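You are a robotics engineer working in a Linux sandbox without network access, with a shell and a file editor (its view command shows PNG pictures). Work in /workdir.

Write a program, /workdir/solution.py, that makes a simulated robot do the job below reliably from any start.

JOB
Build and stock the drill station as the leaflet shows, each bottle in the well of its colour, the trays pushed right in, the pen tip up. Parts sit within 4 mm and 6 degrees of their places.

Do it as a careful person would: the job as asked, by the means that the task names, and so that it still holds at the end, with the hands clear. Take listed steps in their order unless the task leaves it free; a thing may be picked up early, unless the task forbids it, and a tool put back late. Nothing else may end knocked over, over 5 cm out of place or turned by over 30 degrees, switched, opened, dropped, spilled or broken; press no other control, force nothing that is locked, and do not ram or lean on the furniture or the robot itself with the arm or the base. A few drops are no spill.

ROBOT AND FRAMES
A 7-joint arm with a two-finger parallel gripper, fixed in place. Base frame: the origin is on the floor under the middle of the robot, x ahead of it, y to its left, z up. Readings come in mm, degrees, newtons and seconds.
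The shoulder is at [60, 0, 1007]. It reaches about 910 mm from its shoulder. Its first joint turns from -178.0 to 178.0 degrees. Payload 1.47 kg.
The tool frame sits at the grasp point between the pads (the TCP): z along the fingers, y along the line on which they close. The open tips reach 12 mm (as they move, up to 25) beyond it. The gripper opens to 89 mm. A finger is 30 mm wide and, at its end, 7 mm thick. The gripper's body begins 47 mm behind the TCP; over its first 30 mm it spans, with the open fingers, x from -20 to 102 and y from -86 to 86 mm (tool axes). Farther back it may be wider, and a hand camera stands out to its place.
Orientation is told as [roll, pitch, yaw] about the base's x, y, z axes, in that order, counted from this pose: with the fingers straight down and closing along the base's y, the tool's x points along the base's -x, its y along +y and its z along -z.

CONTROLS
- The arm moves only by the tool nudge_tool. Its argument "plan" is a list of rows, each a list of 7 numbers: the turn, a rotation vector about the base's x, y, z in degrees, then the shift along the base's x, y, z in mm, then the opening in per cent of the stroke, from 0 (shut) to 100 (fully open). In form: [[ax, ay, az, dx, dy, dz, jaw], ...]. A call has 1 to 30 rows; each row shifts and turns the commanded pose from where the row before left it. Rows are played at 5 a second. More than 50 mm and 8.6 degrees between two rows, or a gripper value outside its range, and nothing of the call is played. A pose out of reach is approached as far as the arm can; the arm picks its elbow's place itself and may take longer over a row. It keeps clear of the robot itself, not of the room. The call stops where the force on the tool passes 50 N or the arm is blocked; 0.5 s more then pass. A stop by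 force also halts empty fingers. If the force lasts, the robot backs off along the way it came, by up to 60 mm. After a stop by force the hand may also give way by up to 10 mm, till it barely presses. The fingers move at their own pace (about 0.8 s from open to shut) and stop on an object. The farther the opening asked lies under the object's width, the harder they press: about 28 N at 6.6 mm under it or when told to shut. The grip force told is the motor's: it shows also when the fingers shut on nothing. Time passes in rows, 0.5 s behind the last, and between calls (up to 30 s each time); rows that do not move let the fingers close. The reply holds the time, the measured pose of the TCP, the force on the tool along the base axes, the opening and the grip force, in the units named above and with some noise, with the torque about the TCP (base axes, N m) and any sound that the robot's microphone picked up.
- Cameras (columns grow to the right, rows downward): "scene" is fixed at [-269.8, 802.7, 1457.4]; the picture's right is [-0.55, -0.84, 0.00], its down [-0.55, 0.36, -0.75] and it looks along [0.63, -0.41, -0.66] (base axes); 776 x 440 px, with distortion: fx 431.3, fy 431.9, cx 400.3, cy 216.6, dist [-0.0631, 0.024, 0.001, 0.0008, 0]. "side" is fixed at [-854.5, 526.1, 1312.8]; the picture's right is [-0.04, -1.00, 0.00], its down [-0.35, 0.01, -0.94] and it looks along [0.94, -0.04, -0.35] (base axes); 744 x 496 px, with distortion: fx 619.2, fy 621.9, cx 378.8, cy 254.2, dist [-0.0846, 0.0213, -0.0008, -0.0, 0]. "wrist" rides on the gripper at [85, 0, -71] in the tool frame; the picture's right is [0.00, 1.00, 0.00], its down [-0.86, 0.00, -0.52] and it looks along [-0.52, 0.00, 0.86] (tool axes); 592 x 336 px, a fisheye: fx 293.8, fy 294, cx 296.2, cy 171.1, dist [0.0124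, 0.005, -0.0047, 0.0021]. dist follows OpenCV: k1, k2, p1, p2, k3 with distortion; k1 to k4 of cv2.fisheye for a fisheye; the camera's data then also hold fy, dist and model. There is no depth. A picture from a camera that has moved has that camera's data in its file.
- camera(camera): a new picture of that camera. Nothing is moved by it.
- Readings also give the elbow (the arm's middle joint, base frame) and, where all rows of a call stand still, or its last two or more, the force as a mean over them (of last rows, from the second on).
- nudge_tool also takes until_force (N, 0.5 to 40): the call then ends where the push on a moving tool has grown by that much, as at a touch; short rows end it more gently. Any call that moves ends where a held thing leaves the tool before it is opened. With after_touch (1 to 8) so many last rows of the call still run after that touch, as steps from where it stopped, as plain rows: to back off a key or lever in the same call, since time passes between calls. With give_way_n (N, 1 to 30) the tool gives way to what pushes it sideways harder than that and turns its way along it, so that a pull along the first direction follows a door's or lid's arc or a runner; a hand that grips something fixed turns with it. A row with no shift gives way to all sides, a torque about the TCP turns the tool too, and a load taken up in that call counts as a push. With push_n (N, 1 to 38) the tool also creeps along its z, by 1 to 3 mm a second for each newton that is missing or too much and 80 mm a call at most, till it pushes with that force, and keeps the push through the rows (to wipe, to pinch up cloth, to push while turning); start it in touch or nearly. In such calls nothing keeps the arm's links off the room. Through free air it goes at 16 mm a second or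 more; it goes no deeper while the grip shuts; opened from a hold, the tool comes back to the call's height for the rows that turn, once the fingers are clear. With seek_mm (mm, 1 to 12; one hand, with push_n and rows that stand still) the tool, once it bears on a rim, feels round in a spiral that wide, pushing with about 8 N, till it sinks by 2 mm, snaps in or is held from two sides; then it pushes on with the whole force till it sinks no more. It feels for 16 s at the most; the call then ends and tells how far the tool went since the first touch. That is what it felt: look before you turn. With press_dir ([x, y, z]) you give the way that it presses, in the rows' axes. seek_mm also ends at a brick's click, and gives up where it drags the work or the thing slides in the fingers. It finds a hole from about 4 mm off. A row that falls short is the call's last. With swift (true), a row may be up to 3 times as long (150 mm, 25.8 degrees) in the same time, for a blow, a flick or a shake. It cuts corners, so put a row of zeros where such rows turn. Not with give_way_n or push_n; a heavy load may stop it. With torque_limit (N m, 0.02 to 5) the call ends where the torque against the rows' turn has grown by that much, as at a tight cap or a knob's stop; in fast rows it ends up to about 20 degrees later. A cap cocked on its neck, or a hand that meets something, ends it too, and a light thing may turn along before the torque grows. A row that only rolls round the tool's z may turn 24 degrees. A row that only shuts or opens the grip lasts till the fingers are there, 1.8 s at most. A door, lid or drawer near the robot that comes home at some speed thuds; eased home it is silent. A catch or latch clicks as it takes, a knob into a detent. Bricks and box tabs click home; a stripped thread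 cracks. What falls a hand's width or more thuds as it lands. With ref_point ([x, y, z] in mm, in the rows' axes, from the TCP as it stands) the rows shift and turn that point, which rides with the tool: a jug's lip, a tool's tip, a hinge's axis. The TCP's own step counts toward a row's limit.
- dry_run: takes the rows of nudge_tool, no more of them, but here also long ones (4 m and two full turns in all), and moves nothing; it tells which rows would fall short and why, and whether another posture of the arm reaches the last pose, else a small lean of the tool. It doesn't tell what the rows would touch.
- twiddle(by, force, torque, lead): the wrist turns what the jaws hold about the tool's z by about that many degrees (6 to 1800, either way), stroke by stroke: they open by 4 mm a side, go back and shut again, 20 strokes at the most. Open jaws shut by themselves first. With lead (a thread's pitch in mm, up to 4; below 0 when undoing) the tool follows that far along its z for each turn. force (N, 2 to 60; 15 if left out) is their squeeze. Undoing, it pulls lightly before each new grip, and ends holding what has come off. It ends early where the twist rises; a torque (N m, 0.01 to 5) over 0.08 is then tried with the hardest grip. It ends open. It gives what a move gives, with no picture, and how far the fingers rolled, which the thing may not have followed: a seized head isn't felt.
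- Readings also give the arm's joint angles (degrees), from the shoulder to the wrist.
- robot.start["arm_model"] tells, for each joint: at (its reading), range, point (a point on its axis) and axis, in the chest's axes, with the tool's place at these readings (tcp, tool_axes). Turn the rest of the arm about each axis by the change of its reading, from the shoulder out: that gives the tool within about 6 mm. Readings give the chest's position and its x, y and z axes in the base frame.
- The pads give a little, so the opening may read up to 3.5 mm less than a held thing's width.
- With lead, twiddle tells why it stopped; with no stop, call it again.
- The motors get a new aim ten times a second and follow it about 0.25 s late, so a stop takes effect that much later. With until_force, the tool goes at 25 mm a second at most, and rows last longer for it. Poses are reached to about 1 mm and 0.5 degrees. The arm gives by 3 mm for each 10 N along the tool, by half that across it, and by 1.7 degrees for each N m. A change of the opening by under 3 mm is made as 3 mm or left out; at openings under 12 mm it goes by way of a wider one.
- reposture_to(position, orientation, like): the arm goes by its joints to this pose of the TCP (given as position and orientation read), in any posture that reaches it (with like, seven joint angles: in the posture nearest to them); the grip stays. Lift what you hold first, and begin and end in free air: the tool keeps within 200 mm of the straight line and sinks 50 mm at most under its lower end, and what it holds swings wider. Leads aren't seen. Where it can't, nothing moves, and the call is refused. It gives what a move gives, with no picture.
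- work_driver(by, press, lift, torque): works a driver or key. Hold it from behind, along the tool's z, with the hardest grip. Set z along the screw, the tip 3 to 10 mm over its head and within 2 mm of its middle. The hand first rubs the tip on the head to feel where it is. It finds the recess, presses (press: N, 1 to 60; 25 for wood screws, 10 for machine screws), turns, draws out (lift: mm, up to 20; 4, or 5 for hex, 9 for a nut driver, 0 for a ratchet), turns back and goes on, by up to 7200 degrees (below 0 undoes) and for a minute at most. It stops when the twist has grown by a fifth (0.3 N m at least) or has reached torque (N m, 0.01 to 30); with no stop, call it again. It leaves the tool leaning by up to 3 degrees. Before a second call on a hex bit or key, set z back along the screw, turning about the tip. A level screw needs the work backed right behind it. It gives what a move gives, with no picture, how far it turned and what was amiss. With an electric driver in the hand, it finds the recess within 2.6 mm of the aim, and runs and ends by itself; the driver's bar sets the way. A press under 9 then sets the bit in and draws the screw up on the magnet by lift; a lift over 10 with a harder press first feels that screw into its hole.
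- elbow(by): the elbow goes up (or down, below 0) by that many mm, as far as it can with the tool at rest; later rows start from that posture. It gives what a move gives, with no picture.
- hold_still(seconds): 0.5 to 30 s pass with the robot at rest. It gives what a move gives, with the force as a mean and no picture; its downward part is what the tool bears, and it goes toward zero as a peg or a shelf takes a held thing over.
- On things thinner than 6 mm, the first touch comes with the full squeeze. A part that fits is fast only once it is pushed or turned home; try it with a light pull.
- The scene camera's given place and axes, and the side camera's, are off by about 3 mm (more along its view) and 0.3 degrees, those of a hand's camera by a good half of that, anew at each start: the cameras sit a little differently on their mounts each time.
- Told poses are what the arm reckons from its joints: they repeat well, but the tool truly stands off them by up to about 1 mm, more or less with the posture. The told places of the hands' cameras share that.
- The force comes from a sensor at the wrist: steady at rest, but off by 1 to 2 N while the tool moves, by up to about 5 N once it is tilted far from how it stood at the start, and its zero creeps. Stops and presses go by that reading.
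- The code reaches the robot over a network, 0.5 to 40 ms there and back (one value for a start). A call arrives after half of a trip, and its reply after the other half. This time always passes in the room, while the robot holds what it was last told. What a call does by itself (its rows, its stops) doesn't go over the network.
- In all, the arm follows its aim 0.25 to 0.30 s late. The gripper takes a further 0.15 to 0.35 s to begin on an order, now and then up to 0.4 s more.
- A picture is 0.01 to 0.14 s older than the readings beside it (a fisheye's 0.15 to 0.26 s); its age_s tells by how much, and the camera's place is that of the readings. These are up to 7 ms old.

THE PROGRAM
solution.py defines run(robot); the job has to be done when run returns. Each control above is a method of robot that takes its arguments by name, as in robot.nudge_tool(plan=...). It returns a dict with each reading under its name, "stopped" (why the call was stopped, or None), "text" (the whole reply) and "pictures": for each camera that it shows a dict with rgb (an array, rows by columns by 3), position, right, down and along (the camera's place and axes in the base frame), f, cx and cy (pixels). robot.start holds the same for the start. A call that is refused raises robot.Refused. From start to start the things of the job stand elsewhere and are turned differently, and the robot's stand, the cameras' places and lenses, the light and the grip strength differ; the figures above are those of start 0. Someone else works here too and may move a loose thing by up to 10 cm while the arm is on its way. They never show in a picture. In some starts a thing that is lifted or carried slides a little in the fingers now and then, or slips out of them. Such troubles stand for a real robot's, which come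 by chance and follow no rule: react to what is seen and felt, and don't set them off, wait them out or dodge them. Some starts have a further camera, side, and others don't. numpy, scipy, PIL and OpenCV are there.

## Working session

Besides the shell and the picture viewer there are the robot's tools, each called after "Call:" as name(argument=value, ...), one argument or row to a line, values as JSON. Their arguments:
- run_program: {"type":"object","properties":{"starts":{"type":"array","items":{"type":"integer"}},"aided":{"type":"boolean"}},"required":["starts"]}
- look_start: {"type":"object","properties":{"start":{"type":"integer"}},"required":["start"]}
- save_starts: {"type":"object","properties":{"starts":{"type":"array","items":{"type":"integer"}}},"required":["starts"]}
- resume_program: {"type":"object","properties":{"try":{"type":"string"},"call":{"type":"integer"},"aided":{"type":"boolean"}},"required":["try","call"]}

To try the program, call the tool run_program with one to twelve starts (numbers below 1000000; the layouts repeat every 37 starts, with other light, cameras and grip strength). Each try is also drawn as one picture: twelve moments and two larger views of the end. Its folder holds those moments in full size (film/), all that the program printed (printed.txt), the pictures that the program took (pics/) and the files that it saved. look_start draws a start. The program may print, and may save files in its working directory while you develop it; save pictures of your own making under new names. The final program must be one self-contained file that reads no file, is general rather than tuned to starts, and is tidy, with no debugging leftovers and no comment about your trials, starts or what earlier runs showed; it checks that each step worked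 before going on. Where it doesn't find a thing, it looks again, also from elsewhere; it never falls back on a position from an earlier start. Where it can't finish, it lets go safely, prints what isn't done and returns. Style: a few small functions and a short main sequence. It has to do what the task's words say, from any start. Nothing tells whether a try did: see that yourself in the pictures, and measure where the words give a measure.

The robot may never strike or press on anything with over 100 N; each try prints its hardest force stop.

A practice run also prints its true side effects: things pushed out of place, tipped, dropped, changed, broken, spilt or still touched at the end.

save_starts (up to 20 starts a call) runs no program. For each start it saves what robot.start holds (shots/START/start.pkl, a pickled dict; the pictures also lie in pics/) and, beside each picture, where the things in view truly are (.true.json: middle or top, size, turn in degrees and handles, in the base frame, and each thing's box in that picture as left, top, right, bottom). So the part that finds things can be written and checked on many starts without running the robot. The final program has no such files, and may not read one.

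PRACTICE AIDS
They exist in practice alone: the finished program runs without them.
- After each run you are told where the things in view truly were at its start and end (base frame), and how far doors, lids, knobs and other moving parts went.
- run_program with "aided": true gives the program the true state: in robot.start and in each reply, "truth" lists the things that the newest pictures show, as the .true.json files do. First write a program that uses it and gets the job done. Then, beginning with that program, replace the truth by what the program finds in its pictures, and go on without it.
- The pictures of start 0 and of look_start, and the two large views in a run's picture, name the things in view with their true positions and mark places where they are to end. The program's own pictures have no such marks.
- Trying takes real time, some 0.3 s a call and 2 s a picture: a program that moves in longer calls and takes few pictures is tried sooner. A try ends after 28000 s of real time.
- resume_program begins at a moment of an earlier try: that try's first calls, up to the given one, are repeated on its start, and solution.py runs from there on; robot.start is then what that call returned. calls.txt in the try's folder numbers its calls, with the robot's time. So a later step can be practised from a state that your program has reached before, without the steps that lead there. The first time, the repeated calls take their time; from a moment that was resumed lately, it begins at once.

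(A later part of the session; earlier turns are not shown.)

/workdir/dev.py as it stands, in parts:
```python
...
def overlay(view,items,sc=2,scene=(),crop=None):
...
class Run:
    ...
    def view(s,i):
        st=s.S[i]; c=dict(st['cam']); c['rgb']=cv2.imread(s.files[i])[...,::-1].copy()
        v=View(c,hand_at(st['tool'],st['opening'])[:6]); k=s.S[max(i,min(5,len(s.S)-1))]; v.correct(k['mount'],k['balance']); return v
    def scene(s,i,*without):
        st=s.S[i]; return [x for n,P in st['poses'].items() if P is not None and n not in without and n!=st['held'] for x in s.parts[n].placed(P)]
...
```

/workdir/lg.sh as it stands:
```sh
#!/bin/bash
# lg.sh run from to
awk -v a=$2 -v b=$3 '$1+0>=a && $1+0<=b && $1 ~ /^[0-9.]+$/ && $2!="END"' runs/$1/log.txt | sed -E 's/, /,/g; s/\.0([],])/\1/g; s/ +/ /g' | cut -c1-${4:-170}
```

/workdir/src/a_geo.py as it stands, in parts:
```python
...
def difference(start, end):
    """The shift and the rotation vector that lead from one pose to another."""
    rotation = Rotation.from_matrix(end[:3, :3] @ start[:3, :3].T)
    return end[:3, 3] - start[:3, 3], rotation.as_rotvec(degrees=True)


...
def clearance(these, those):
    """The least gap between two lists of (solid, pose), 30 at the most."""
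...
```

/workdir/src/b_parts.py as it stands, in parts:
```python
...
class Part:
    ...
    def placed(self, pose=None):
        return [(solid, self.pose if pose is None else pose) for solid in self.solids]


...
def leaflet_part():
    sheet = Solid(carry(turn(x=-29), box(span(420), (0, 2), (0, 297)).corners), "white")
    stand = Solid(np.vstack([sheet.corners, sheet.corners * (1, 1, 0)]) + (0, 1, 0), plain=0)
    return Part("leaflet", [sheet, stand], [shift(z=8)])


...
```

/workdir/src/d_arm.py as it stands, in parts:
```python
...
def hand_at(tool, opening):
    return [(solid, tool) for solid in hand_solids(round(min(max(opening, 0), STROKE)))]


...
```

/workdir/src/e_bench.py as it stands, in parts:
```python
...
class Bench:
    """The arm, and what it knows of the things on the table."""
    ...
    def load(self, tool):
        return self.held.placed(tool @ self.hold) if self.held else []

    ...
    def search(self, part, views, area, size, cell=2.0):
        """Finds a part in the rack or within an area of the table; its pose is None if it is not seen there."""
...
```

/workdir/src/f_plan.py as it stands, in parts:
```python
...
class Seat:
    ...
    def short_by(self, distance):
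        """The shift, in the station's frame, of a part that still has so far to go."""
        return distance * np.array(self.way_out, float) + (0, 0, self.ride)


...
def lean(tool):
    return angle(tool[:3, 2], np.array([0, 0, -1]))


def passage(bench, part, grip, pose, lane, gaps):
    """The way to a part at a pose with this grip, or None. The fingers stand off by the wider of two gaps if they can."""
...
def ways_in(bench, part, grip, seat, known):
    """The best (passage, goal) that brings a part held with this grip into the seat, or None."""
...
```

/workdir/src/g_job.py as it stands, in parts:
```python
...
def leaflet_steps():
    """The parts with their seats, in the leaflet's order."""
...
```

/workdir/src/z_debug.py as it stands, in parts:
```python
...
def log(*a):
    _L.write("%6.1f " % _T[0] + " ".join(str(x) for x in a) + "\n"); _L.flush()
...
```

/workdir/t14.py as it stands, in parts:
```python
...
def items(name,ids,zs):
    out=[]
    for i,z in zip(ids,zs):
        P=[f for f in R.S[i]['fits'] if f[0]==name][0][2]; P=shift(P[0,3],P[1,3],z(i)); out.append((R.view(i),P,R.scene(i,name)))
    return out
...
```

View /workdir/a.png

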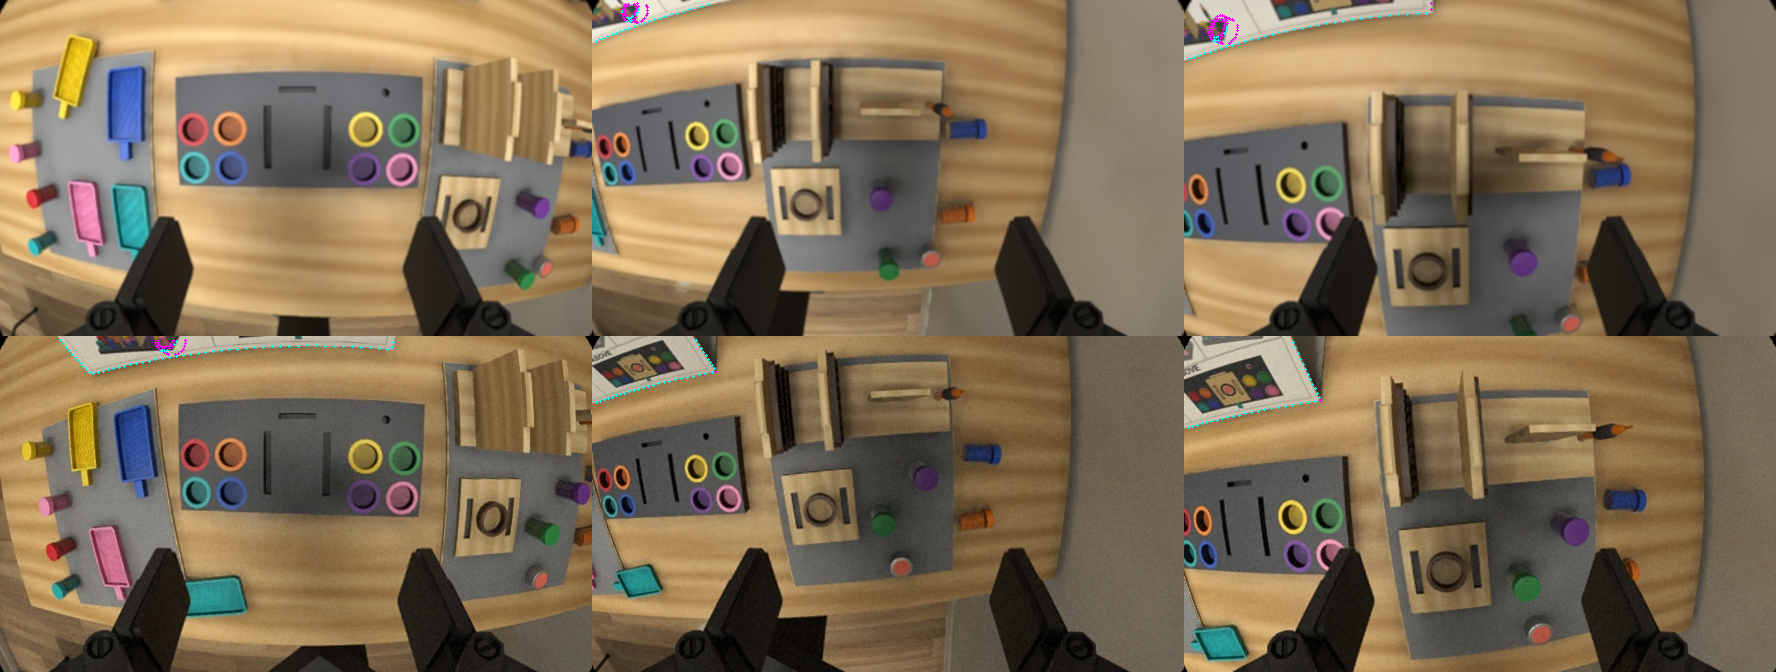

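```bash
cd /workdir; for s in 4 24 28; do echo "== $s"; grep -B7 -A3 "SETBACK.*slipped" runs/021_start$s/log.txt | cut -c1-190; done
```

```text
== 4
 775.6  fit take pink tray pic 89 score 0.75 d [0.5, -0.4, -0.2] [0.0, 0.0, 0.2]
 776.4    glide [-282.1, 13.1, 45.8] err [-0.3, 0.2, -0.2] [-0.1, 0.2, -0.1] F [0.4, 0.3, 0.8] w 30.0 J2,15  
 778.8    glide [-281.6, 12.7, 12.9] err [0.2, -0.2, -0.9] [-0.1, 0.2, -0.1] F [0.3, 0.3, 0.9] w 30.0 J2,15 5 
 779.9    grip 0 -> 14.0 27.4 F [0.3, 0.1, 0.8]
 781.9    glide [-281.7, 12.9, 33.7] err [0.1, -0.0, -0.1] [-0.0, 0.2, -0.1] F [0.5, 0.1, 0.2] w 14.0 J2,15  
 783.1    TEXT stopped in row 3: the held thing left the tool; the commanded pose is now the measured one
 783.1    glide [-281.6, 12.1, 97.3] err [0.3, -0.8, -0.5] [-0.0, 0.2, -0.1] F [0.3, 0.5, 0.7] w 0.0 J2,16  STOP 3: the held thing left the tool; the commanded pose is 
 783.1 SETBACK the pink tray slipped out of the fingers
 784.2    grip 10.0 -> 10.1 0.1 F [0.5, 0.5, 0.5]
 786.4    glide [-281.5, 12.6, 169.4] err [0.1, 0.5, 1.3] [0.0, 0.0, 0.0] F [0.3, 0.6, 0.9] w 10.1 J2,16  
 788.4    swing [-243.3, -14.6, 209.8] err [0.7, -0.6, -0.1] [-0.1, 0.1, -0.2] F [0.6, -0.1, 0.2] w 10.1 J[66.0, 7.0, 1.0, 115.0, 1.0, 38.0, 24.0] dJ 1  
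--
1021.5    glide [385.2, 73.8, 102.5] err [-0.5, 0.3, 0.6] [-0.1, 0.1, -0.1] F [0.1, 0.7, 0.0] w 28.8 J0,-8  
1024.6    glide [385.7, 73.1, 69.1] err [-0.0, -0.5, -0.7] [-0.1, 0.1, -0.2] F [0.1, 0.5, 0.0] w 28.8 J0,-8 5 
1026.0    grip 0 -> 13.7 27.7 F [0.2, 0.7, -0.1]
1027.9    glide [386.4, 73.4, 89.3] err [0.7, -0.2, -0.5] [-0.1, 0.1, 0.3] F [0.3, 0.5, -0.2] w 13.7 J0,-9  
1029.0    glide [385.9, 72.9, 152.8] err [0.2, -0.7, -1.0] [-0.1, 0.2, 0.3] F [0.4, 0.6, -0.5] w 13.7 J0,-8  
1031.7    TEXT stopped: the held thing left the tool; the commanded pose is now the measured one
1031.7    swing [148.3, 60.6, 148.5] err [44.1, 14.9, -3.1] [0.4, 0.2, -23.1] F [-0.4, 1.3, 0.7] w 0.0 J[22.0, 32.0, 1.0, 82.0, 16.0, 69.0, -107.0] dJ 17  the held thing left the tool; the c
1031.7 SETBACK the pen slipped out of the fingers
1032.8    grip 10.0 -> 10.1 0.0 F [0.6, 0.1, 0.3]
1033.8    glide [152.8, 60.1, 168.3] err [4.6, -0.5, 0.1] [0.1, -0.2, -0.4] F [0.5, -0.1, 0.8] w 10.1 J14,-106  
1036.4    swing [128.1, 28.1, 211.3] err [-0.6, 0.5, 0.2] [-0.2, 0.1, -0.0] F [0.2, 0.4, -0.1] w 10.1 J[30.0, 7.0, -0.0, 114.0, -1.0, 39.0, -12.0] dJ 0  
== 24
  83.7  fit take red bottle pic 10 score 0.49 d [-0.4, -0.0, -0.0] [0.0, -0.0, 0.2]
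  84.6    glide [-466.1, -117.5, 43.5] err [0.3, 0.0, 0.6] [0.1, -0.2, -0.2] F [0.1, 0.1, -0.3] w 43.9 J-1,145  
  89.5    glide [-466.4, -117.3, 11.1] err [-0.0, 0.3, 0.2] [-0.1, 0.0, 0.1] F [0.2, 0.1, -0.3] w 43.9 J-1,145 5 
  91.4    grip 0 -> 28.6 28.7 F [0.0, 0.0, -0.2]
  93.4    glide [-466.1, -117.5, 31.0] err [0.3, 0.1, 0.1] [0.0, 0.1, 0.1] F [0.2, 0.0, -0.5] w 28.6 J-1,145  
  95.1    TEXT stopped in row 3: the held thing left the tool; the commanded pose is now the measured one
  95.1    glide [-466.5, -117.7, 95.4] err [-0.1, -0.2, 0.5] [-0.0, 0.0, 0.1] F [0.3, 0.2, -0.2] w 0.0 J0,145  STOP 3: the held thing left the tool; the commanded pose is 
  95.1 SETBACK the red bottle slipped out of the fingers
  96.3    grip 10.0 -> 9.9 0.2 F [0.2, 0.2, -0.3]
  98.5    glide [-466.8, -117.5, 168.4] err [-0.3, 0.3, 0.3] [0.0, 0.1, -0.0] F [-0.2, 0.0, -0.2] w 9.9 J0,144  
 101.2    swing [-400.7, -119.2, 205.4] err [0.7, -0.0, 0.3] [-0.1, 0.1, -0.1] F [0.6, 0.4, -0.4] w 9.9 J[87.0, 14.0, 4.0, 107.0, 1.0, 40.0, 49.0] dJ 3  
--
 440.8  fit take teal bottle pic 44 score 0.48 d [-0.6, -0.9, -0.1] [0.0, -0.0, -2.3]
 441.6    glide [-460.5, -206.9, 42.9] err [-0.1, -0.2, -0.0] [0.1, -0.1, 0.3] F [0.2, 0.1, 0.1] w 43.9 J0,145  
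 444.0    glide [-460.3, -207.0, 10.7] err [0.0, -0.3, -0.2] [0.1, -0.1, 0.3] F [-0.1, -0.1, -0.3] w 43.9 J0,145 5 
 445.8    grip 0 -> 28.6 28.2 F [0.0, 0.1, -0.2]
 447.8    glide [-460.2, -207.1, 30.8] err [0.1, -0.4, -0.1] [0.1, -0.1, -0.1] F [0.2, -0.1, -0.6] w 28.6 J0,145  
 449.3    TEXT stopped in row 3: the held thing left the tool; the commanded pose is now the measured one
 449.3    glide [-460.1, -207.2, 94.3] err [0.2, -0.5, -0.6] [0.1, -0.1, -0.1] F [0.1, -0.1, 0.1] w 0.0 J0,145  STOP 3: the held thing left the tool; the commanded pose is 
 449.3 SETBACK the teal bottle slipped out of the fingers
 450.7    grip 10.0 -> 9.9 0.0 F [0.1, -0.1, 0.1]
 452.9    glide [-460.1, -206.6, 168.2] err [-0.0, 0.6, 0.2] [0.0, 0.0, 0.0] F [-0.3, 0.2, -0.1] w 9.9 J0,145  
 455.5    swing [-390.2, -201.1, 203.9] err [0.0, -0.1, 0.3] [-0.0, 0.3, -0.1] F [-0.1, 0.2, -0.2] w 9.9 J[89.0, 3.0, 7.0, 120.0, 2.0, 36.0, 54.0] dJ 7  
== 28
1094.3    glide [394.3, 35.3, 103.1] err [0.1, -0.1, 0.4] [0.0, -0.1, 0.0] F [-0.1, 0.6, -0.3] w 28.9 J0,36  
1096.7    glide [394.1, 35.3, 70.1] err [-0.1, -0.0, -0.4] [0.0, -0.1, 0.0] F [0.1, 0.4, 0.0] w 28.9 J0,36 5 
1098.0    grip 0 -> 13.7 28.1 F [-0.1, 0.4, -0.1]
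1100.0    glide [394.5, 35.4, 91.3] err [0.3, 0.0, 0.8] [0.0, -0.1, 0.0] F [0.4, 0.4, -0.4] w 13.7 J0,36  
1101.3    glide [394.3, 35.3, 155.9] err [0.1, -0.1, 1.4] [0.0, -0.1, 0.0] F [0.3, 0.3, 0.0] w 13.7 J0,36  
1103.0    TEXT stopped: the held thing left the tool; the commanded pose is now the measured one
1103.0    swing [197.0, 70.6, 162.0] err [99.0, 26.6, 9.6] [0.5, -0.0, 14.4] F [-0.2, 3.6, 1.0] w 0.0 J[26.0, 28.0, -2.0, 87.0, 1.0, 65.0, 79.0] dJ 23  the held thing left the tool; the comm
1103.0 SETBACK the pen slipped out of the fingers
1104.2    grip 10.0 -> 10.1 0.1 F [0.2, 0.5, -0.1]
1105.0    glide [199.5, 70.5, 167.9] err [2.5, -0.1, -0.7] [-0.4, -0.2, 0.2] F [0.4, 0.4, -0.2] w 10.1 J1,79  
1107.8    swing [161.9, 43.1, 210.5] err [0.0, -0.3, 0.5] [-0.1, -0.3, 0.2] F [0.6, 0.1, 0.1] w 10.1 J[23.0, 5.0, 4.0, 117.0, -2.0, 38.0, -22.0] dJ 4  
```

View /workdir/runs/021_start28/film.png

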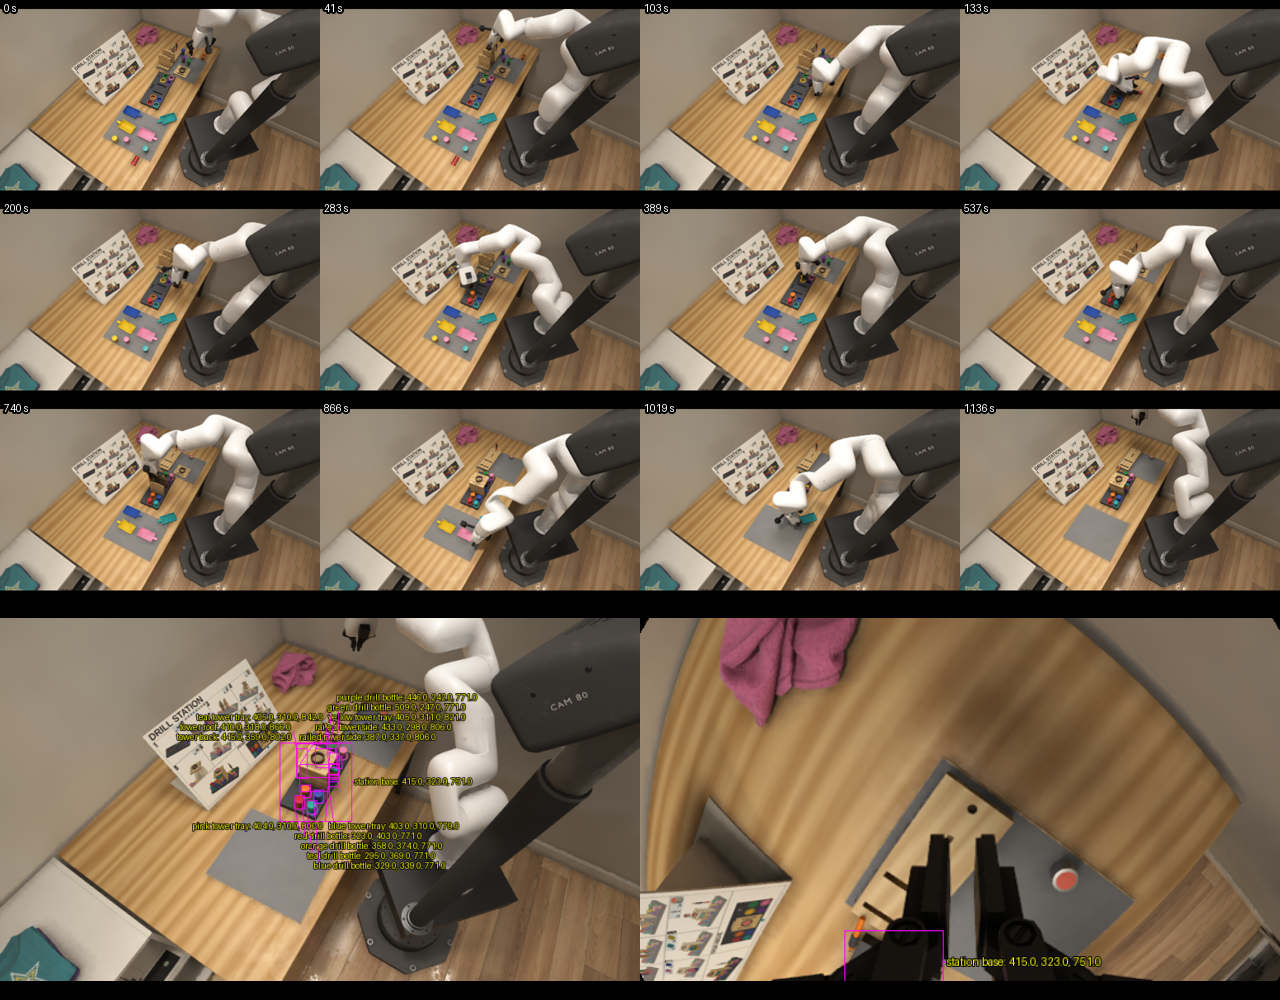

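```bash
cd /workdir; echo "== 0"; sed -n 1,32p runs/021_start0/log.txt | grep "search" | cut -c1-130; echo "== 5"; grep -n "MISFIT\|misfit.*tray" runs/021_start5/log.txt | tail -14 | cut -c1-150; echo "== 28";  grep -B22 "SETBACK the orange bottle does not" runs/021_start28/log.txt | cut -c1-150 | head -12; grep -B6 "SETBACK the fingers met" runs/021_start28/log.txt | cut -c1-170; python - <<'EOF'
import json,glob
f=sorted(glob.glob('/workdir/shots/0/pics/*.true.json'))[0]; d=json.load(open(f)); print(type(d)); 
d=d if isinstance(d,list) else d.get('things',d)
for t in d[:7]: print(t)
EOF
```

```text
== 0
   0.0  search base 3 ([0.0, -0.0, 0.0], 'yaw 0 tilt 0.0 score 0.69')
  20.7  search leaflet 6 ([80.1, 165.5, -19.7], 'yaw -6 tilt 0.0 score 0.71')
  43.7  search rack 9 ([319.1, 16.4, 0.0], 'yaw -185 tilt 0.0 score 0.63')
  43.7  search roof 9 ([240.8, -203.9, -16.0], 'yaw 87 tilt 0.0 score 0.84')
  43.7  search left side 9 ([229.4, 25.0, 0.4], 'yaw -5 tilt 0.0 score 0.69')
  43.7  search right side 9 ([289.0, 19.4, 0.6], 'yaw -5 tilt 0.0 score 0.72')
  43.7  search blue tray 9 ([-201.8, 88.7, -16.0], 'yaw -12 tilt 0.0 score 0.69')
  43.7  search pink tray 9 ([-319.1, -45.3, -16.0], 'yaw -12 tilt 0.0 score 0.75')
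  43.7  search yellow tray 9 ([-267.5, 177.7, -16.0], 'yaw -10 tilt 0.0 score 0.80')
  43.7  search teal tray 9 ([-233.0, -63.0, -16.0], 'yaw -12 tilt 0.0 score 0.72')
  43.7  search back 9 ([358.8, 12.4, 0.2], 'yaw -186 tilt 0.0 score 0.77')
  43.7  search red bottle 9 ([-403.8, -69.0, -16.0], 'yaw 3 tilt 0.0 score 0.79')
  43.7  search orange bottle 9 ([394.9, -156.7, -16.0], 'yaw 0 tilt 0.0 score 0.76')
  43.7  search yellow bottle 9 ([-374.4, 85.4, -16.0], 'yaw -182 tilt 0.0 score 0.85')
  43.7  search green bottle 9 ([333.4, -150.8, -16.0], 'yaw 0 tilt 0.0 score 0.75')
  43.7  search teal bottle 9 ([-416.5, -120.3, -16.0], 'yaw -1 tilt 0.0 score 0.75')
  43.7  search blue bottle 9 ([442.5, -40.4, -7.7], 'yaw 2 tilt 90.0 score 0.59')
  43.7  search purple bottle 9 ([339.5, -86.3, -16.0], 'yaw 2 tilt 0.0 score 0.78')
  43.7  search pink bottle 9 ([-334.0, 8.6, -16.0], 'yaw 1 tilt 0.0 score 0.75')
  43.7  search wax pot 9 ([243.5, -110.1, -16.0], 'yaw 1 tilt 0.0 score 0.79')
  43.7  search pen 9 ([418.4, 6.8, -0.1], 'yaw -7 tilt 0.0 score 0.66')
== 5
603: 940.5  fit misfit yellow tray pic 108 score 0.30 d [-0.8, 1.3, -0.0] [0.0, 0.0, -0.3]
604: 940.5  fit misfit yellow tray pic 108 score 0.18 d [-0.2, 1.6, 0.1] [-0.1, -0.1, -0.9]
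605: 940.5 MISFIT yellow tray None [-1.3, 46.8, 53.6]
608: 943.0  fit misfit yellow tray pic 109 score 0.44 d [-0.7, 1.8, -0.0] [-0.1, -0.1, -0.3]
609: 943.0  fit misfit yellow tray pic 109 score 0.23 d [-0.8, 2.0, 0.1] [-0.1, -0.1, -1.1]
610: 943.0  fit misfit yellow tray pic 109 score 0.08 d [0.1, -0.1, 0.1] [-0.1, 0.0, 0.1]
611: 943.0 MISFIT yellow tray 0.48 [-0.3, 43.8, 51.9]
642: 990.8  fit misfit teal tray pic 114 score 0.28 d [0.1, -0.3, 0.1] [-0.0, -0.1, -0.1]
643: 990.8  fit misfit teal tray pic 114 score 0.29 d [-0.1, 1.4, -0.2] [0.1, -0.0, -0.1]
644: 990.8  fit misfit teal tray pic 114 score 0.12 d [0.2, 1.1, 0.3] [-0.3, -0.0, -0.4]
645: 990.8 MISFIT teal tray None [1.3, 44.8, 74.9]
648: 993.2  fit misfit teal tray pic 115 score 0.64 d [0.0, 2.3, -0.1] [0.1, -0.0, 0.1]
649: 993.2 MISFIT teal tray 0.57 [-0.0, 44.3, 73.0]
678:1033.1 MISFIT pen 0.09 [98.1, 44.0, -2.7]
== 28
 254.4    glide [-64.2, 14.0, 62.8] err [-0.5, -0.2, 0.4] [0.1, -0.2, 0.2] F [-0.6, 2.0, 0.0] w 28.5 J22,27 6 
 255.2  fit tried orange bottle pic 27 score 0.72 d [-0.0, 0.1, -0.2] [0.5, -0.6, -0.1]
 255.2  fit track_base base pic 27 score 0.85 d [0.2, 0.4, 0.2] [-0.0, 0.0, 0.1]
 256.0    glide [-63.6, 13.9, 57.5] err [-0.3, -0.5, 0.1] [0.2, 0.1, -0.0] F [-0.5, 2.0, -0.5] w 28.5 J22,26  
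 260.6    glide [-63.7, 14.3, 53.7] err [-0.3, -0.2, 3.8] [0.2, 0.1, 0.1] F [-1.3, 1.8, -0.4] w 28.5 J22,26 3 STOP 9
 262.0    glide [-63.8, 14.1, 53.3] err [-0.2, -0.1, 3.4] [0.0, 0.0, 0.0] F [-0.7, 1.8, -0.6] w 28.5 J22,26 3 STOP 5
 262.7    glide [-61.1, 14.3, 57.4] err [0.9, -0.1, 0.0] [-0.3, -0.1, 0.1] F [-0.8, 1.9, -1.0] w 28.5 J22,27  
 265.6    glide [-63.1, 14.9, 54.0] err [-1.0, 0.5, 4.0] [-0.3, -0.0, 0.1] F [-1.1, 2.1, 0.0] w 28.5 J22,27 3 STOP 8
 266.8    glide [-63.1, 14.9, 54.0] err [0.0, 0.0, 4.1] [0.0, 0.0, 0.0] F [-1.5, 2.0, 0.1] w 28.5 J22,27 3 STOP 3
 267.5    glide [-61.8, 15.0, 57.0] err [0.9, -0.6, -0.4] [0.4, -0.1, -0.0] F [-0.4, 2.1, -0.8] w 28.5 J22,27  
 272.1    glide [-63.3, 14.9, 53.6] err [-0.6, -0.6, 4.2] [-0.3, 0.2, -0.1] F [-1.3, 2.3, -0.1] w 28.5 J22,27 3 STOP 9
 273.2    glide [-63.3, 15.0, 53.8] err [0.1, 0.1, 3.9] [0.0, 0.0, 0.0] F [-1.4, 2.0, 0.0] w 28.5 J22,27 3 STOP 3
1013.8  fit take teal tray pic 102 score 0.42 d [-0.1, 0.6, 0.4] [-0.0, 0.0, -0.9]
1014.6    glide [-219.6, -100.7, 91.0] err [0.6, 0.4, -0.5] [0.1, -0.1, 0.1] F [0.1, 0.6, -0.5] w 30.0 J-6,-16  
1019.2    glide [-220.2, -101.8, 39.6] err [-0.1, -0.7, -0.3] [-0.0, -0.0, -0.0] F [-0.2, 0.3, -0.2] w 30.0 J-6,-15 5 
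1020.0  fit take teal tray pic 103 score 0.32 d [0.1, -0.4, 0.1] [-0.0, -0.0, 0.1]
1020.8    glide [-220.3, -101.7, 39.7] err [-0.2, -0.1, -0.2] [0.1, 0.1, -0.2] F [-0.1, 0.4, 0.0] w 30.0 J-6,-15  
1023.0    glide [-220.4, -101.6, 13.1] err [-0.3, 0.1, 5.0] [0.1, 0.1, -0.2] F [-0.5, 0.1, 0.1] w 30.0 J-7,-14 5 STOP 8
1023.0 SETBACK the fingers met something at the teal tray
<class 'dict'>
{'name': 'station base', 'centre': [447.0, 462.0, 751.0], 'size': [286.0, 130.0, 22.0], 'yaw': -40.0, 'tilt': 0, 'foot_top_z': [740.0, 762.0], 'box': [315, 181, 391, 270]}
{'name': 'railed tower side', 'centre': [642.0, 334.0, 806.0], 'size': [14.0, 96.0, 115.0], 'yaw': -45.0, 'tilt': 0, 'foot_top_z': [749.0, 864.0], 'box': [343, 131, 380, 166]}
{'name': 'railed tower side', 'centre': [684.0, 291.0, 806.0], 'size': [14.0, 96.0, 115.0], 'yaw': -45.0, 'tilt': 0, 'foot_top_z': [749.0, 864.0], 'box': [350, 120, 385, 155]}
{'name': 'tower back', 'centre': [732.0, 244.0, 801.0], 'size': [56.0, 6.0, 105.0], 'yaw': -45.0, 'tilt': 0, 'foot_top_z': [749.0, 854.0], 'box': [369, 108, 377, 125]}
{'name': 'tower roof', 'centre': [503.0, 152.0, 756.0], 'size': [94.0, 100.0, 20.0], 'yaw': -132.0, 'tilt': 0, 'foot_top_z': [746.0, 766.0], 'box': [425, 158, 461, 183]}
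{'name': 'blue tower tray', 'centre': [301.0, 622.0, 752.0], 'size': [56.0, 120.0, 12.0], 'yaw': -51.0, 'tilt': 0, 'foot_top_z': [746.0, 758.0], 'box': [293, 270, 352, 304]}
{'name': 'pink tower tray', 'centre': [125.0, 593.0, 752.0], 'size': [56.0, 120.0, 12.0], 'yaw': -51.0, 'tilt': 0, 'foot_top_z': [746.0, 758.0], 'box': [344, 322, 412, 363]}
```

View /workdir/runs/021_start2/film.png

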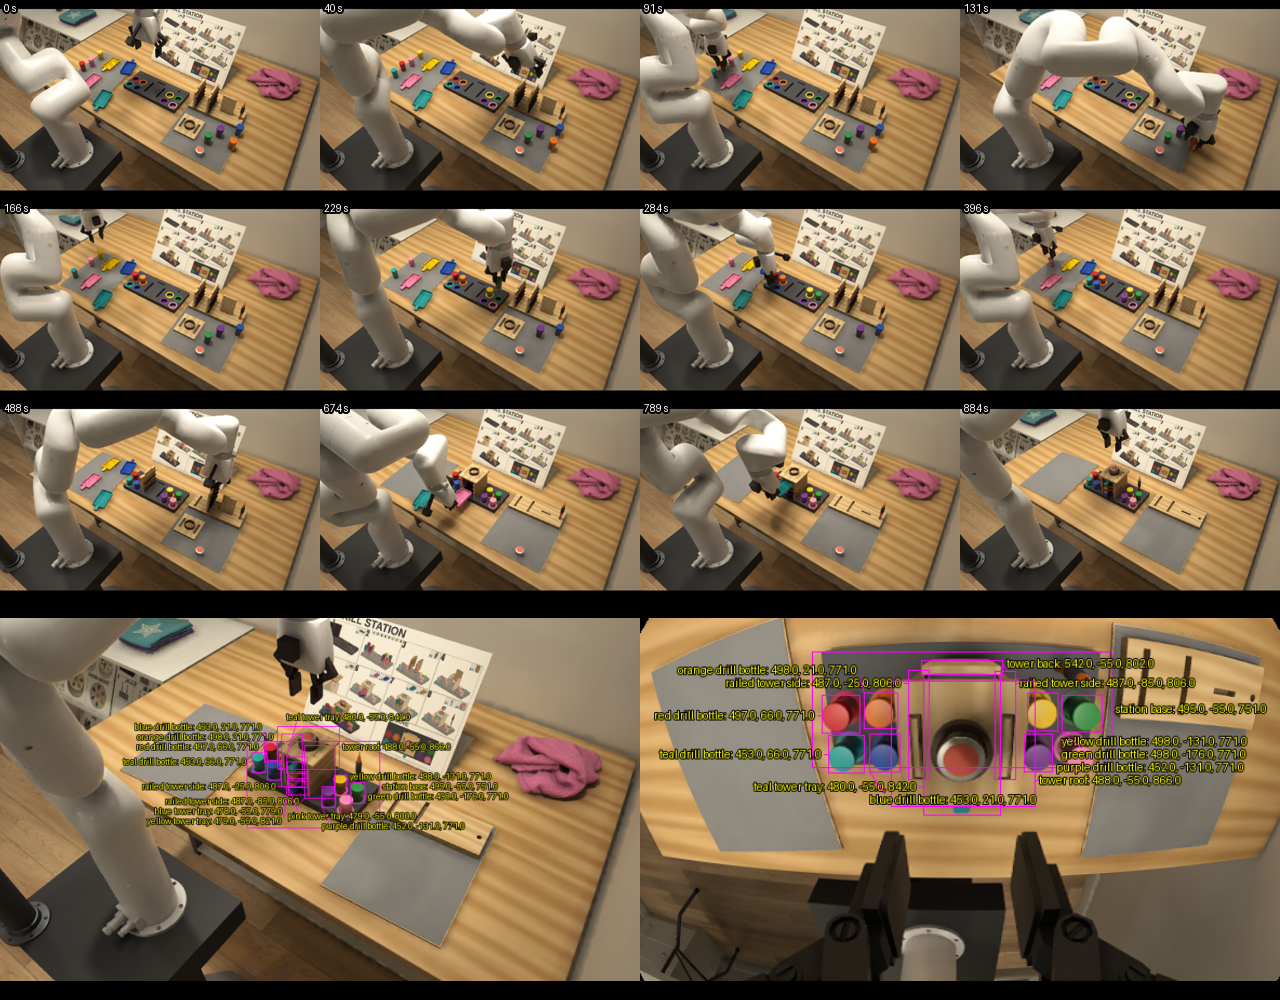

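```bash
cd /workdir; cat > t37.py <<'EOF'
import glob,re,sys,numpy as np
rows=[]
for d in sorted(glob.glob('runs/'+sys.argv[1])):
    tg=None; out=[]
    for l in open(d+'/log.txt'):
        m=re.search(r'INSERT slide_in (\w+) to go (\S+)',l)
        if m: tg=float(m[2])
        m=re.search(r'MISFIT (\w+) tray (\S+) \[(.*)\]',l)
        if m and m[2]!='None' and tg is not None:
            p=eval(m[3]); out.append('%s arm %.1f seen %.1f x %.1f'%(m[1][0],42-tg,p[1],p[0])); rows.append((42-tg,p[1])); tg=None
    print(d[5:],' | '.join(out))
r=np.array(rows); print((r[:,1]-r[:,0]).mean(),(r[:,1]-r[:,0]).std(), r[:,1].min(), r[:,1].max())
EOF
python t37.py '021_*'; ./lg.sh 021_start2 700 735 | cut -c1-170
```

```text
021_start0 b arm 42.8 seen 43.2 x 0.4 | p arm 44.9 seen 41.7 x -1.0 | y arm 46.2 seen 42.2 x 0.7
021_start1 b arm 44.5 seen 43.4 x -0.2 | p arm 46.9 seen 43.5 x -2.9 | y arm 46.7 seen 43.9 x -0.0 | t arm 44.1 seen 43.5 x 0.3
021_start12 b arm 43.6 seen 43.7 x 0.9 | p arm 44.7 seen 42.0 x 0.6 | y arm 45.9 seen 42.8 x 0.7 | t arm 45.7 seen 44.2 x -0.0
021_start16 b arm 43.8 seen 43.3 x -0.1 | p arm 45.6 seen 43.2 x 0.4 | y arm 46.7 seen 42.4 x -0.9 | t arm 44.9 seen 42.8 x -0.1
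021_start2 b arm 43.3 seen 43.3 x -0.9 | p arm 45.0 seen 43.5 x 0.1 | y arm 46.9 seen 44.0 x 0.0 | t arm 46.6 seen 44.7 x 0.1
021_start24 b arm 44.1 seen 43.6 x -0.4 | p arm 44.6 seen 44.5 x -0.1 | y arm 46.7 seen 42.4 x -0.1 | t arm 45.4 seen 43.3 x 0.0
021_start26 b arm 43.7 seen 43.5 x 0.2 | p arm 44.8 seen 43.2 x 0.3 | y arm 47.2 seen 43.9 x -0.2 | t arm 44.4 seen 43.0 x -0.1
021_start28 b arm 44.3 seen 43.7 x 0.3 | p arm 44.6 seen 44.8 x -0.1 | y arm 46.5 seen 43.0 x 0.2 | t arm 45.1 seen 42.8 x 0.1
021_start3 b arm 44.4 seen 43.0 x -0.1 | p arm 44.3 seen 41.4 x -1.2 | y arm 46.2 seen 44.1 x -0.0 | t arm 46.2 seen 44.9 x 0.0
021_start4 b arm 43.8 seen 43.1 x 0.3 | p arm 44.1 seen 42.8 x 0.4 | y arm 46.5 seen 42.6 x 0.1 | t arm 45.4 seen 44.3 x -0.0
021_start5 b arm 43.7 seen 43.3 x -0.4 | y arm 46.7 seen 43.8 x -0.3 | t arm 44.7 seen 44.3 x -0.0
021_start7 b arm 43.4 seen 43.4 x 0.4 | p arm 44.9 seen 41.7 x -0.4 | y arm 46.0 seen 42.9 x 0.3 | t arm 45.9 seen 43.2 x -0.2
-1.8391304347826085 1.3319613293886456 41.4 44.9
 701.5 swing [-307.8,-35.9,96.9] err [-0.4,-0.3,-0.2] [-0.1,0.1,-0.1] F [-0.1,-0.2,-0.3] w 30.0 J[12,27,35,104,145,-46,62] dJ 0 
 702.9 fit take yellow tray pic 79 score 0.95 d [-0.7,-0.6,0.3] [-0,-0,-0.2]
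 703.7 glide [-308.4,-36.2,97.3] err [-0.1,-0,0.2] [-0,0.1,0.2] F [-0.4,-0.2,-0.3] w 30.0 J144,61 
 706.9 glide [-308.4,-36.7,44.7] err [-0.1,-0.5,-0.7] [-0,0.1,0.3] F [-0.4,-0.2,-0.4] w 30.0 J139,67 5 
 707.6 fit take yellow tray pic 80 score 0.67 d [0.2,0.6,-0.3] [-0,-0,0.2]
 708.4 glide [-307.6,-35,44.9] err [0.2,0.6,-0.5] [-0,0.1,-0] F [-0.4,0.1,-0.6] w 30.0 J139,67 
 713.0 glide [-307.6,-36.1,12.3] err [0.2,-0.5,-0.8] [-0,0.1,-0] F [-0.2,0.1,-0.1] w 30.0 J136,72 5 
 714.3 grip 0 -> 14.0 27.5 F [-0.3,-0.3,0.4]
 716.3 glide [-307.8,-35.9,33.2] err [0,-0.3,0.1] [-0,0.1,-0] F [-0.5,-0.2,-0.7] w 14.0 J138,69 
 717.4 glide [-307.7,-35.9,97.3] err [0.1,-0.3,0.2] [-0,0.1,-0] F [0.2,-0.4,-0.5] w 14.0 J144,61 
 719.0 swing [-95.8,-59.1,206.6] err [] [] F [-0.4,-0.3,-0.8] w 14.0 J[20,-5,6,126,146,-47,45] dJ 10 
 720.8 swing [-0.2,-183.8,156.4] err [-0.2,-0.9,-0] [0,-0.1,-0.1] F [-0.3,-0.3,-0.7] w 14.0 J[48,-36,-41,148,146,-50,29] dJ 1 
 720.8 swing [-0.2,-183.8,156.4] err [-0.2,-0.9,-0] [0,-0.1,-0.1] F [-0.3,-0.3,-0.7] w 14.0 J[48,-36,-41,148,146,-50,29] dJ 1 
 722.2 fit tried yellow tray pic 81 score 0.75 d [0.1,-0.3,-0.1] [-0.1,0,-0.1]
 722.2 fit track_base base pic 81 score 0.80 d [-0.3,0.1,-0] [0,-0,0.1]
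 723.1 glide [0.1,-183.6,156.8] err [0.1,-0.3,0.4] [-0.1,-0.2,-0.3] F [-0.2,0,-0.2] w 14.0 J146,29 
 726.6 glide [-0.1,-183.4,84.8] err [-0.1,-0.1,0.9] [-0.1,-0.2,-0.3] F [-0.4,-0.3,-0.6] w 14.0 J142,31 6 
 727.4 fit tried yellow tray pic 82 score 0.74 d [0.1,0.3,0.7] [0.2,-0,0.1]
 727.4 fit track_base base pic 82 score 0.79 d [-0.1,0,-0] [0,-0,0]
 728.2 glide [-0.2,-179.7,83.7] err [0,-0.2,0.4] [0.1,-0.2,-0.2] F [-0.5,-0.2,-0.3] w 14.0 J142,31 
 731.8 glide [-0.3,-166.7,83.5] err [-0.1,-1.4,0.2] [0.1,-0.2,-0.2] F [-0.7,-0.4,-0.9] w 14.0 J144,29 3 
```

```bash
cd /workdir; cat >> dev.py <<'EOF'
class _R:
    def __init__(s,k): s.start=load(k)
def rebuild(R,i):
    "a Bench as it stood at picture i of a run"
    import re
    bench=Bench(_R(int(re.search(r'start(\d+)',R.d)[1])%37)); st=R.S[i]; steps=leaflet_steps(); N={p.name:p for p,_ in steps}
    N.update(base=bench.base,rack=bench.rack,leaflet=leaflet_part())
    for n,P in st['poses'].items(): N[n].pose=P
    bench.things=[N[n] for n in st['poses']]; bench.mount,bench.balance=st['mount'],st['balance']
    return bench,N,{p.name:s for p,s in steps}
EOF
cat > t38.py <<'EOF'
from dev import *
R=Run('021_start0'); 
i=[k for k,s in enumerate(R.S) if s['why']=='look' and s['poses']['teal tray'] is None if k>20][0]-1 if 0 else None
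i=[k for k,s in enumerate(R.S) if k>20 and s['poses']['teal tray'] is None][0]-1
bench,N,seats=rebuild(R,i); p=N['teal tray']; seat=seats[p.name]
for n,t in N.items():
    if 'tray' in n or n in('roof','back') or 'side' in n: print(n,(inv(bench.base.pose)@t.pose)[:3,3].round(1), np.round(difference(bench.base.pose@seats[n].pose,t.pose)[1],1))
for g in p.grips:
    pose=bench.base.pose@seat.pose; tool=pose@g.tool
    lane=bench.base.pose[:3,:3]@seat.short_by(seat.depth+8)
    c=[(clearance(hand_at(tool,g.width+6),t.placed()),t.name) for t in bench.things if t is not p and t.pose is not None]
    print(round(lean(tool)),g.width,bool(passage(bench,p,g,p.pose,np.zeros(3),(8,4.5))),bool(ways_in(bench,p,g,seat,{})),min(c))
EOF
python t38.py
```

```text
left side [-33.1  -7.5   0.2] [ 0.2  0.  -0.4]
right side [33.  -8.1  0.3] [-0.2  0.  -0.1]
back [ 0.2 44.3  0.2] [   0.2   -0.7 -178.3]
roof [-0.1 -8.6 94.2] [ -0.3  -0.  179.9]
blue tray [ 0.4 43.2 11.3] [ 0.3 -0.  -0.2]
pink tray [-1.  41.7 30.9] [-0.   0.  -0.2]
yellow tray [ 0.8 46.3 53.4] [ 0.1 -0.3  0.1]
teal tray [-232.8  -62.4  -16.4] [  0.    0.  -11.8]
0 13.8 True False (np.float64(-2.608989515978891), 'roof')
0 13.8 True False (np.float64(-2.608989515978891), 'roof')
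15 13.8 True False (np.float64(0.4898748423606776), 'roof')
15 13.8 True False (np.float64(0.4898748423606776), 'roof')
25 13.8 True False (np.float64(-2.1513272526389953), 'roof')
25 13.8 True False (np.float64(-2.151327252638996), 'roof')
32 13.8 True False (np.float64(-3.2930068671294066), 'roof')
32 13.8 True False (np.float64(-3.2930068671294066), 'roof')
40 13.8 True False (np.float64(-3.3909092770083546), 'roof')
40 13.8 True False (np.float64(-3.3909092770083546), 'roof')
15 13.8 True False (np.float64(-6.457230704913279), 'roof')
15 13.8 True False (np.float64(-6.457230704913279), 'roof')
30 13.8 True False (np.float64(-6.457230704913297), 'roof')
30 13.8 True False (np.float64(-6.457230704913293), 'roof')
25 56 True False (np.float64(-3.856484040065885), 'roof')
25 56 True False (np.float64(-3.856484040065884), 'roof')
0 56 True False (np.float64(-3.7524570470638476), 'roof')
0 56 True False (np.float64(-3.7524570470638476), 'roof')
25 56 True False (np.float64(-3.9482211647243073), 'roof')
25 56 True False (np.float64(-3.948221164724309), 'roof')
```

```bash
cd /workdir; grep -n "misfit pink tray" runs/021_start5/log.txt | cut -c1-150; cat > t39.py <<'EOF'
from dev import *
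import re
R=Run('021_start5')
P=sorted(set(int(m[1]) for m in re.finditer(r'misfit pink tray pic (\d+)',open(R.d+'/log.txt').read())))
ims=[]
for i in P:
    st=R.S[i]; f=max([f for f in st['fits'] if f[0]=='pink tray'],key=lambda f:f[3])
    ims.append(cv2.resize(overlay(R.view(i),[(R.parts['pink tray'],f[2])],3,R.scene(i,'pink tray'),60),(560,480)))
cv2.imwrite('a.png',np.hstack(ims)[...,::-1])
EOF
python t39.py
```

```text
515: 793.6  fit misfit pink tray pic 88 score 0.41 d [1.7, 0.5, 0.2] [-0.2, 0.3, -1.4]
516: 793.6  fit misfit pink tray pic 88 score 0.36 d [0.2, 2.9, 0.0] [-0.1, 0.1, 0.5]
517: 793.6  fit misfit pink tray pic 88 score 0.17 d [0.1, 0.2, 0.1] [-0.1, -0.0, 0.8]
521: 796.0  fit misfit pink tray pic 89 score 0.37 d [0.2, 1.5, -0.1] [0.1, 0.0, 0.1]
522: 796.0  fit misfit pink tray pic 89 score 0.28 d [0.2, 0.3, -0.1] [0.1, 0.0, 0.2]
523: 796.0  fit misfit pink tray pic 89 score 0.32 d [1.3, 3.0, -0.1] [-0.2, -0.0, -0.2]
527: 799.3  fit misfit pink tray pic 90 score 0.00 d [0.0, 0.0, 0.0] [0.0, 0.0, 0.0]
528: 799.3  fit misfit pink tray pic 90 score 0.00 d [0.0, 0.8, -0.1] [0.1, 0.0, 0.0]
529: 799.3  fit misfit pink tray pic 90 score 0.00 d [0.0, 0.0, 0.0] [0.0, 0.0, 0.0]
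```

View /workdir/a.png

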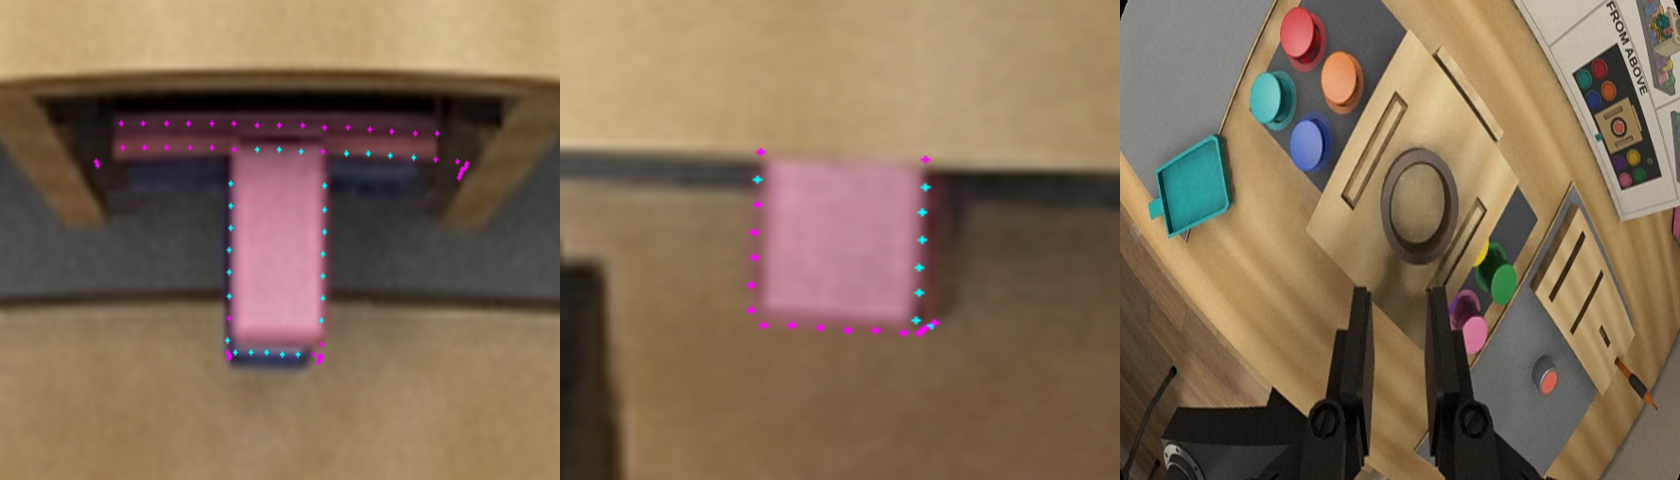

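```bash
cd /workdir; grep -n "orange" runs/021_start28/log.txt | cut -c1-170 | head -30; ./lg.sh 021_start28 272 372 | cut -c1-130 | awk 'NR%3==1' | head -24
```

```text
23:  42.6  search orange bottle 9 ([403.3, -183.0, -7.7], 'yaw 1 tilt 90.0 score 0.68')
88: 161.9 PLAN orange bottle PARK lean 0/0 cost 2.8 w 28.6 [-10.0, 28.0, 0.0, 97.0, -0.0, 54.0, 29.0] [35.0, -9.0, -0.0, 147.0, -0.0, 42.0, -15.0]
93: 184.4  fit take orange bottle pic 19 score 0.74 d [-0.4, 0.7, -0.1] [0.0, -0.0, 0.9]
96: 189.3  fit take orange bottle pic 20 score 0.84 d [-0.2, -0.1, -0.0] [-0.0, -0.0, -0.1]
103: 200.9  fit tried orange bottle pic 21 score 0.69 d [0.3, 0.1, -0.0] [1.0, 0.0, -0.0]
113: 217.3  search orange bottle 2 ([29.6, -160.2, -7.7], 'yaw 90 tilt 90.0 score 0.71')
114: 217.3 PLAN orange bottle  lean 45/45 cost 13.0 w 28.6 [89.0, 48.0, -63.0, 100.0, 21.0, 99.0, 145.0] [37.0, 40.0, 2.0, 78.0, 22.0, 100.0, 30.0]
118: 228.8  fit take orange bottle pic 24 score 0.65 d [0.2, 0.1, -0.1] [-0.0, 0.0, -0.3]
121: 233.7  fit take orange bottle pic 25 score 0.78 d [-0.2, 0.4, -0.1] [0.0, -0.0, 0.4]
130: 250.6  fit tried orange bottle pic 26 score 0.73 d [-0.4, -0.3, -1.2] [0.1, -0.2, -0.0]
134: 255.2  fit tried orange bottle pic 27 score 0.72 d [-0.0, 0.1, -0.2] [0.5, -0.6, -0.1]
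155: 287.6 SETBACK the orange bottle does not go in
159: 292.4  fit tried orange bottle pic 28 score 0.74 d [-0.2, -0.4, 0.2] [0.2, -0.2, -0.0]
163: 297.2  fit tried orange bottle pic 29 score 0.20 d [0.2, 0.3, -0.9] [0.4, -0.4, 0.0]
164: 297.2  fit tried orange bottle pic 29 score 0.65 d [-0.9, -0.6, -0.7] [-0.3, 0.3, -0.0]
165: 297.2  fit tried orange bottle pic 29 score 0.69 d [-0.2, -0.2, 0.4] [-0.0, 0.1, 0.0]
187: 331.1  fit misfit orange bottle pic 30 score 0.83 d [-0.6, 0.2, 0.3] [-0.3, 0.2, 0.0]
188: 331.1 MISFIT orange bottle 0.17 [-76.7, 2.1, -15.7]
748:1136.5 END orange bottle [-76.7, 2.1, -15.7]
 272.1 glide [-63.3,14.9,53.6] err [-0.6,-0.6,4.2] [-0.3,0.2,-0.1] F [-1.3,2.3,-0.1] w 28.5 J22,27 3 STOP 9
 276.9 glide [-63.9,15.6,54.2] err [0.1,0.1,4.2] [-0.1,-0.2,-0] F [-1.4,1.9,-0.4] w 28.5 J22,27 3 STOP 8
 281.5 glide [-64.7,14.5,53.3] err [-0,0.1,3.2] [0.3,-0.1,-0] F [-0.7,1.6,0.4] w 28.5 J22,27 3 STOP 10
 286.5 glide [-64.2,13.7,51.4] err [-0.2,0.4,1.2] [0.1,0.4,-0.1] F [-0.6,1.9,-0.4] w 28.5 J22,26 3 
 287.6 SETBACK the orange bottle does not go in
 291.7 swing [-62.5,14.6,122.4] err [0.8,0.2,0] [0.1,0.1,-0.1] F [-0.3,2.2,-0.3] w 28.5 J[36,41,3,77,22,102,30] dJ 1 
 293.3 glide [-62.8,14.5,122.2] err [0.3,-0.3,-0.3] [0.1,-0.1,-0.1] F [-0.7,2,-0.5] w 28.5 J22,30 
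 297.2 fit tried orange bottle pic 29 score 0.65 d [-0.9,-0.6,-0.7] [-0.3,0.3,-0]
 298.3 glide [-62.4,14.5,62.4] err [0.5,-0.5,0.7] [0,0,-0.1] F [-0.5,2.1,-0.6] w 28.5 J21,27 
 304.4 glide [-61.3,15.4,61.9] err [0.3,0.4,0.2] [0,0,-0.1] F [-0.8,1.9,-0.7] w 28.5 J22,27 
 308.6 glide [-62.5,15.3,61.4] err [-0.3,-0.8,-0.3] [0,0,-0.1] F [-0.8,1.9,-0.5] w 28.5 J22,27 
 315.0 glide [-63.1,15.7,60.8] err [0.5,-0.5,-0.9] [0,0,0] F [-0.6,1.9,-0.6] w 28.5 J22,27 
 320.1 glide [-64.3,14.8,61.5] err [-0.1,-0.2,-0.2] [0,0,0] F [-0.4,2.2,-0.6] w 28.5 J22,27 
 326.3 INSERT lower_in True to go 0.3 took 29
 330.3 glide [-64.2,14.2,126.8] err [-0.1,0,-0.2] [0,0,0] F [-0.5,2.1,-0.4] w 38.2 J22,30 
 331.1 MISFIT orange bottle 0.17 [-76.7,2.1,-15.7]
 334.9 swing [-423.6,61.5,128.3] err [-0.4,0.2,-0.4] [-0,-0.3,0.2] F [0.2,0.3,-0.2] w 44.5 J[82,39,2,74,-1,67,35] dJ 2 
 340.3 glide [-422.8,61.7,76.7] err [0.1,0.2,-0.1] [-0,-0.1,-0.1] F [0.2,0.3,-0.1] w 44.5 J-1,37 5 
 344.4 glide [-422.8,60.8,44.2] err [0.4,-0.3,-0.5] [-0,-0.1,-0.2] F [0.3,0.4,0] w 44.5 J-1,37 5 
 348.8 glide [-422.7,60.6,128.5] err [0.5,-0.5,-0.2] [0.1,-0.1,-0.2] F [0.4,0.4,-0.2] w 28.9 J-1,38 
 352.8 fit tried yellow bottle pic 33 score 0.77 d [-0.7,1,0.2] [-0.4,-0.4,-0]
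 357.0 glide [77.7,-0.3,68.5] err [-0,-0.4,-0.6] [-0.3,0,0.1] F [0.1,0.5,-0.1] w 28.5 J1,117 6 
 358.7 glide [78.3,-1.5,64] err [-0.2,-0.3,-0.8] [-0.1,-0.1,0] F [0.3,0.4,-0.3] w 28.5 J2,116 
 363.4 glide [79.9,-0.9,65.3] err [0.1,0.3,0.5] [0.2,0.5,0] F [0,0.5,-0.2] w 28.5 J3,115 
```

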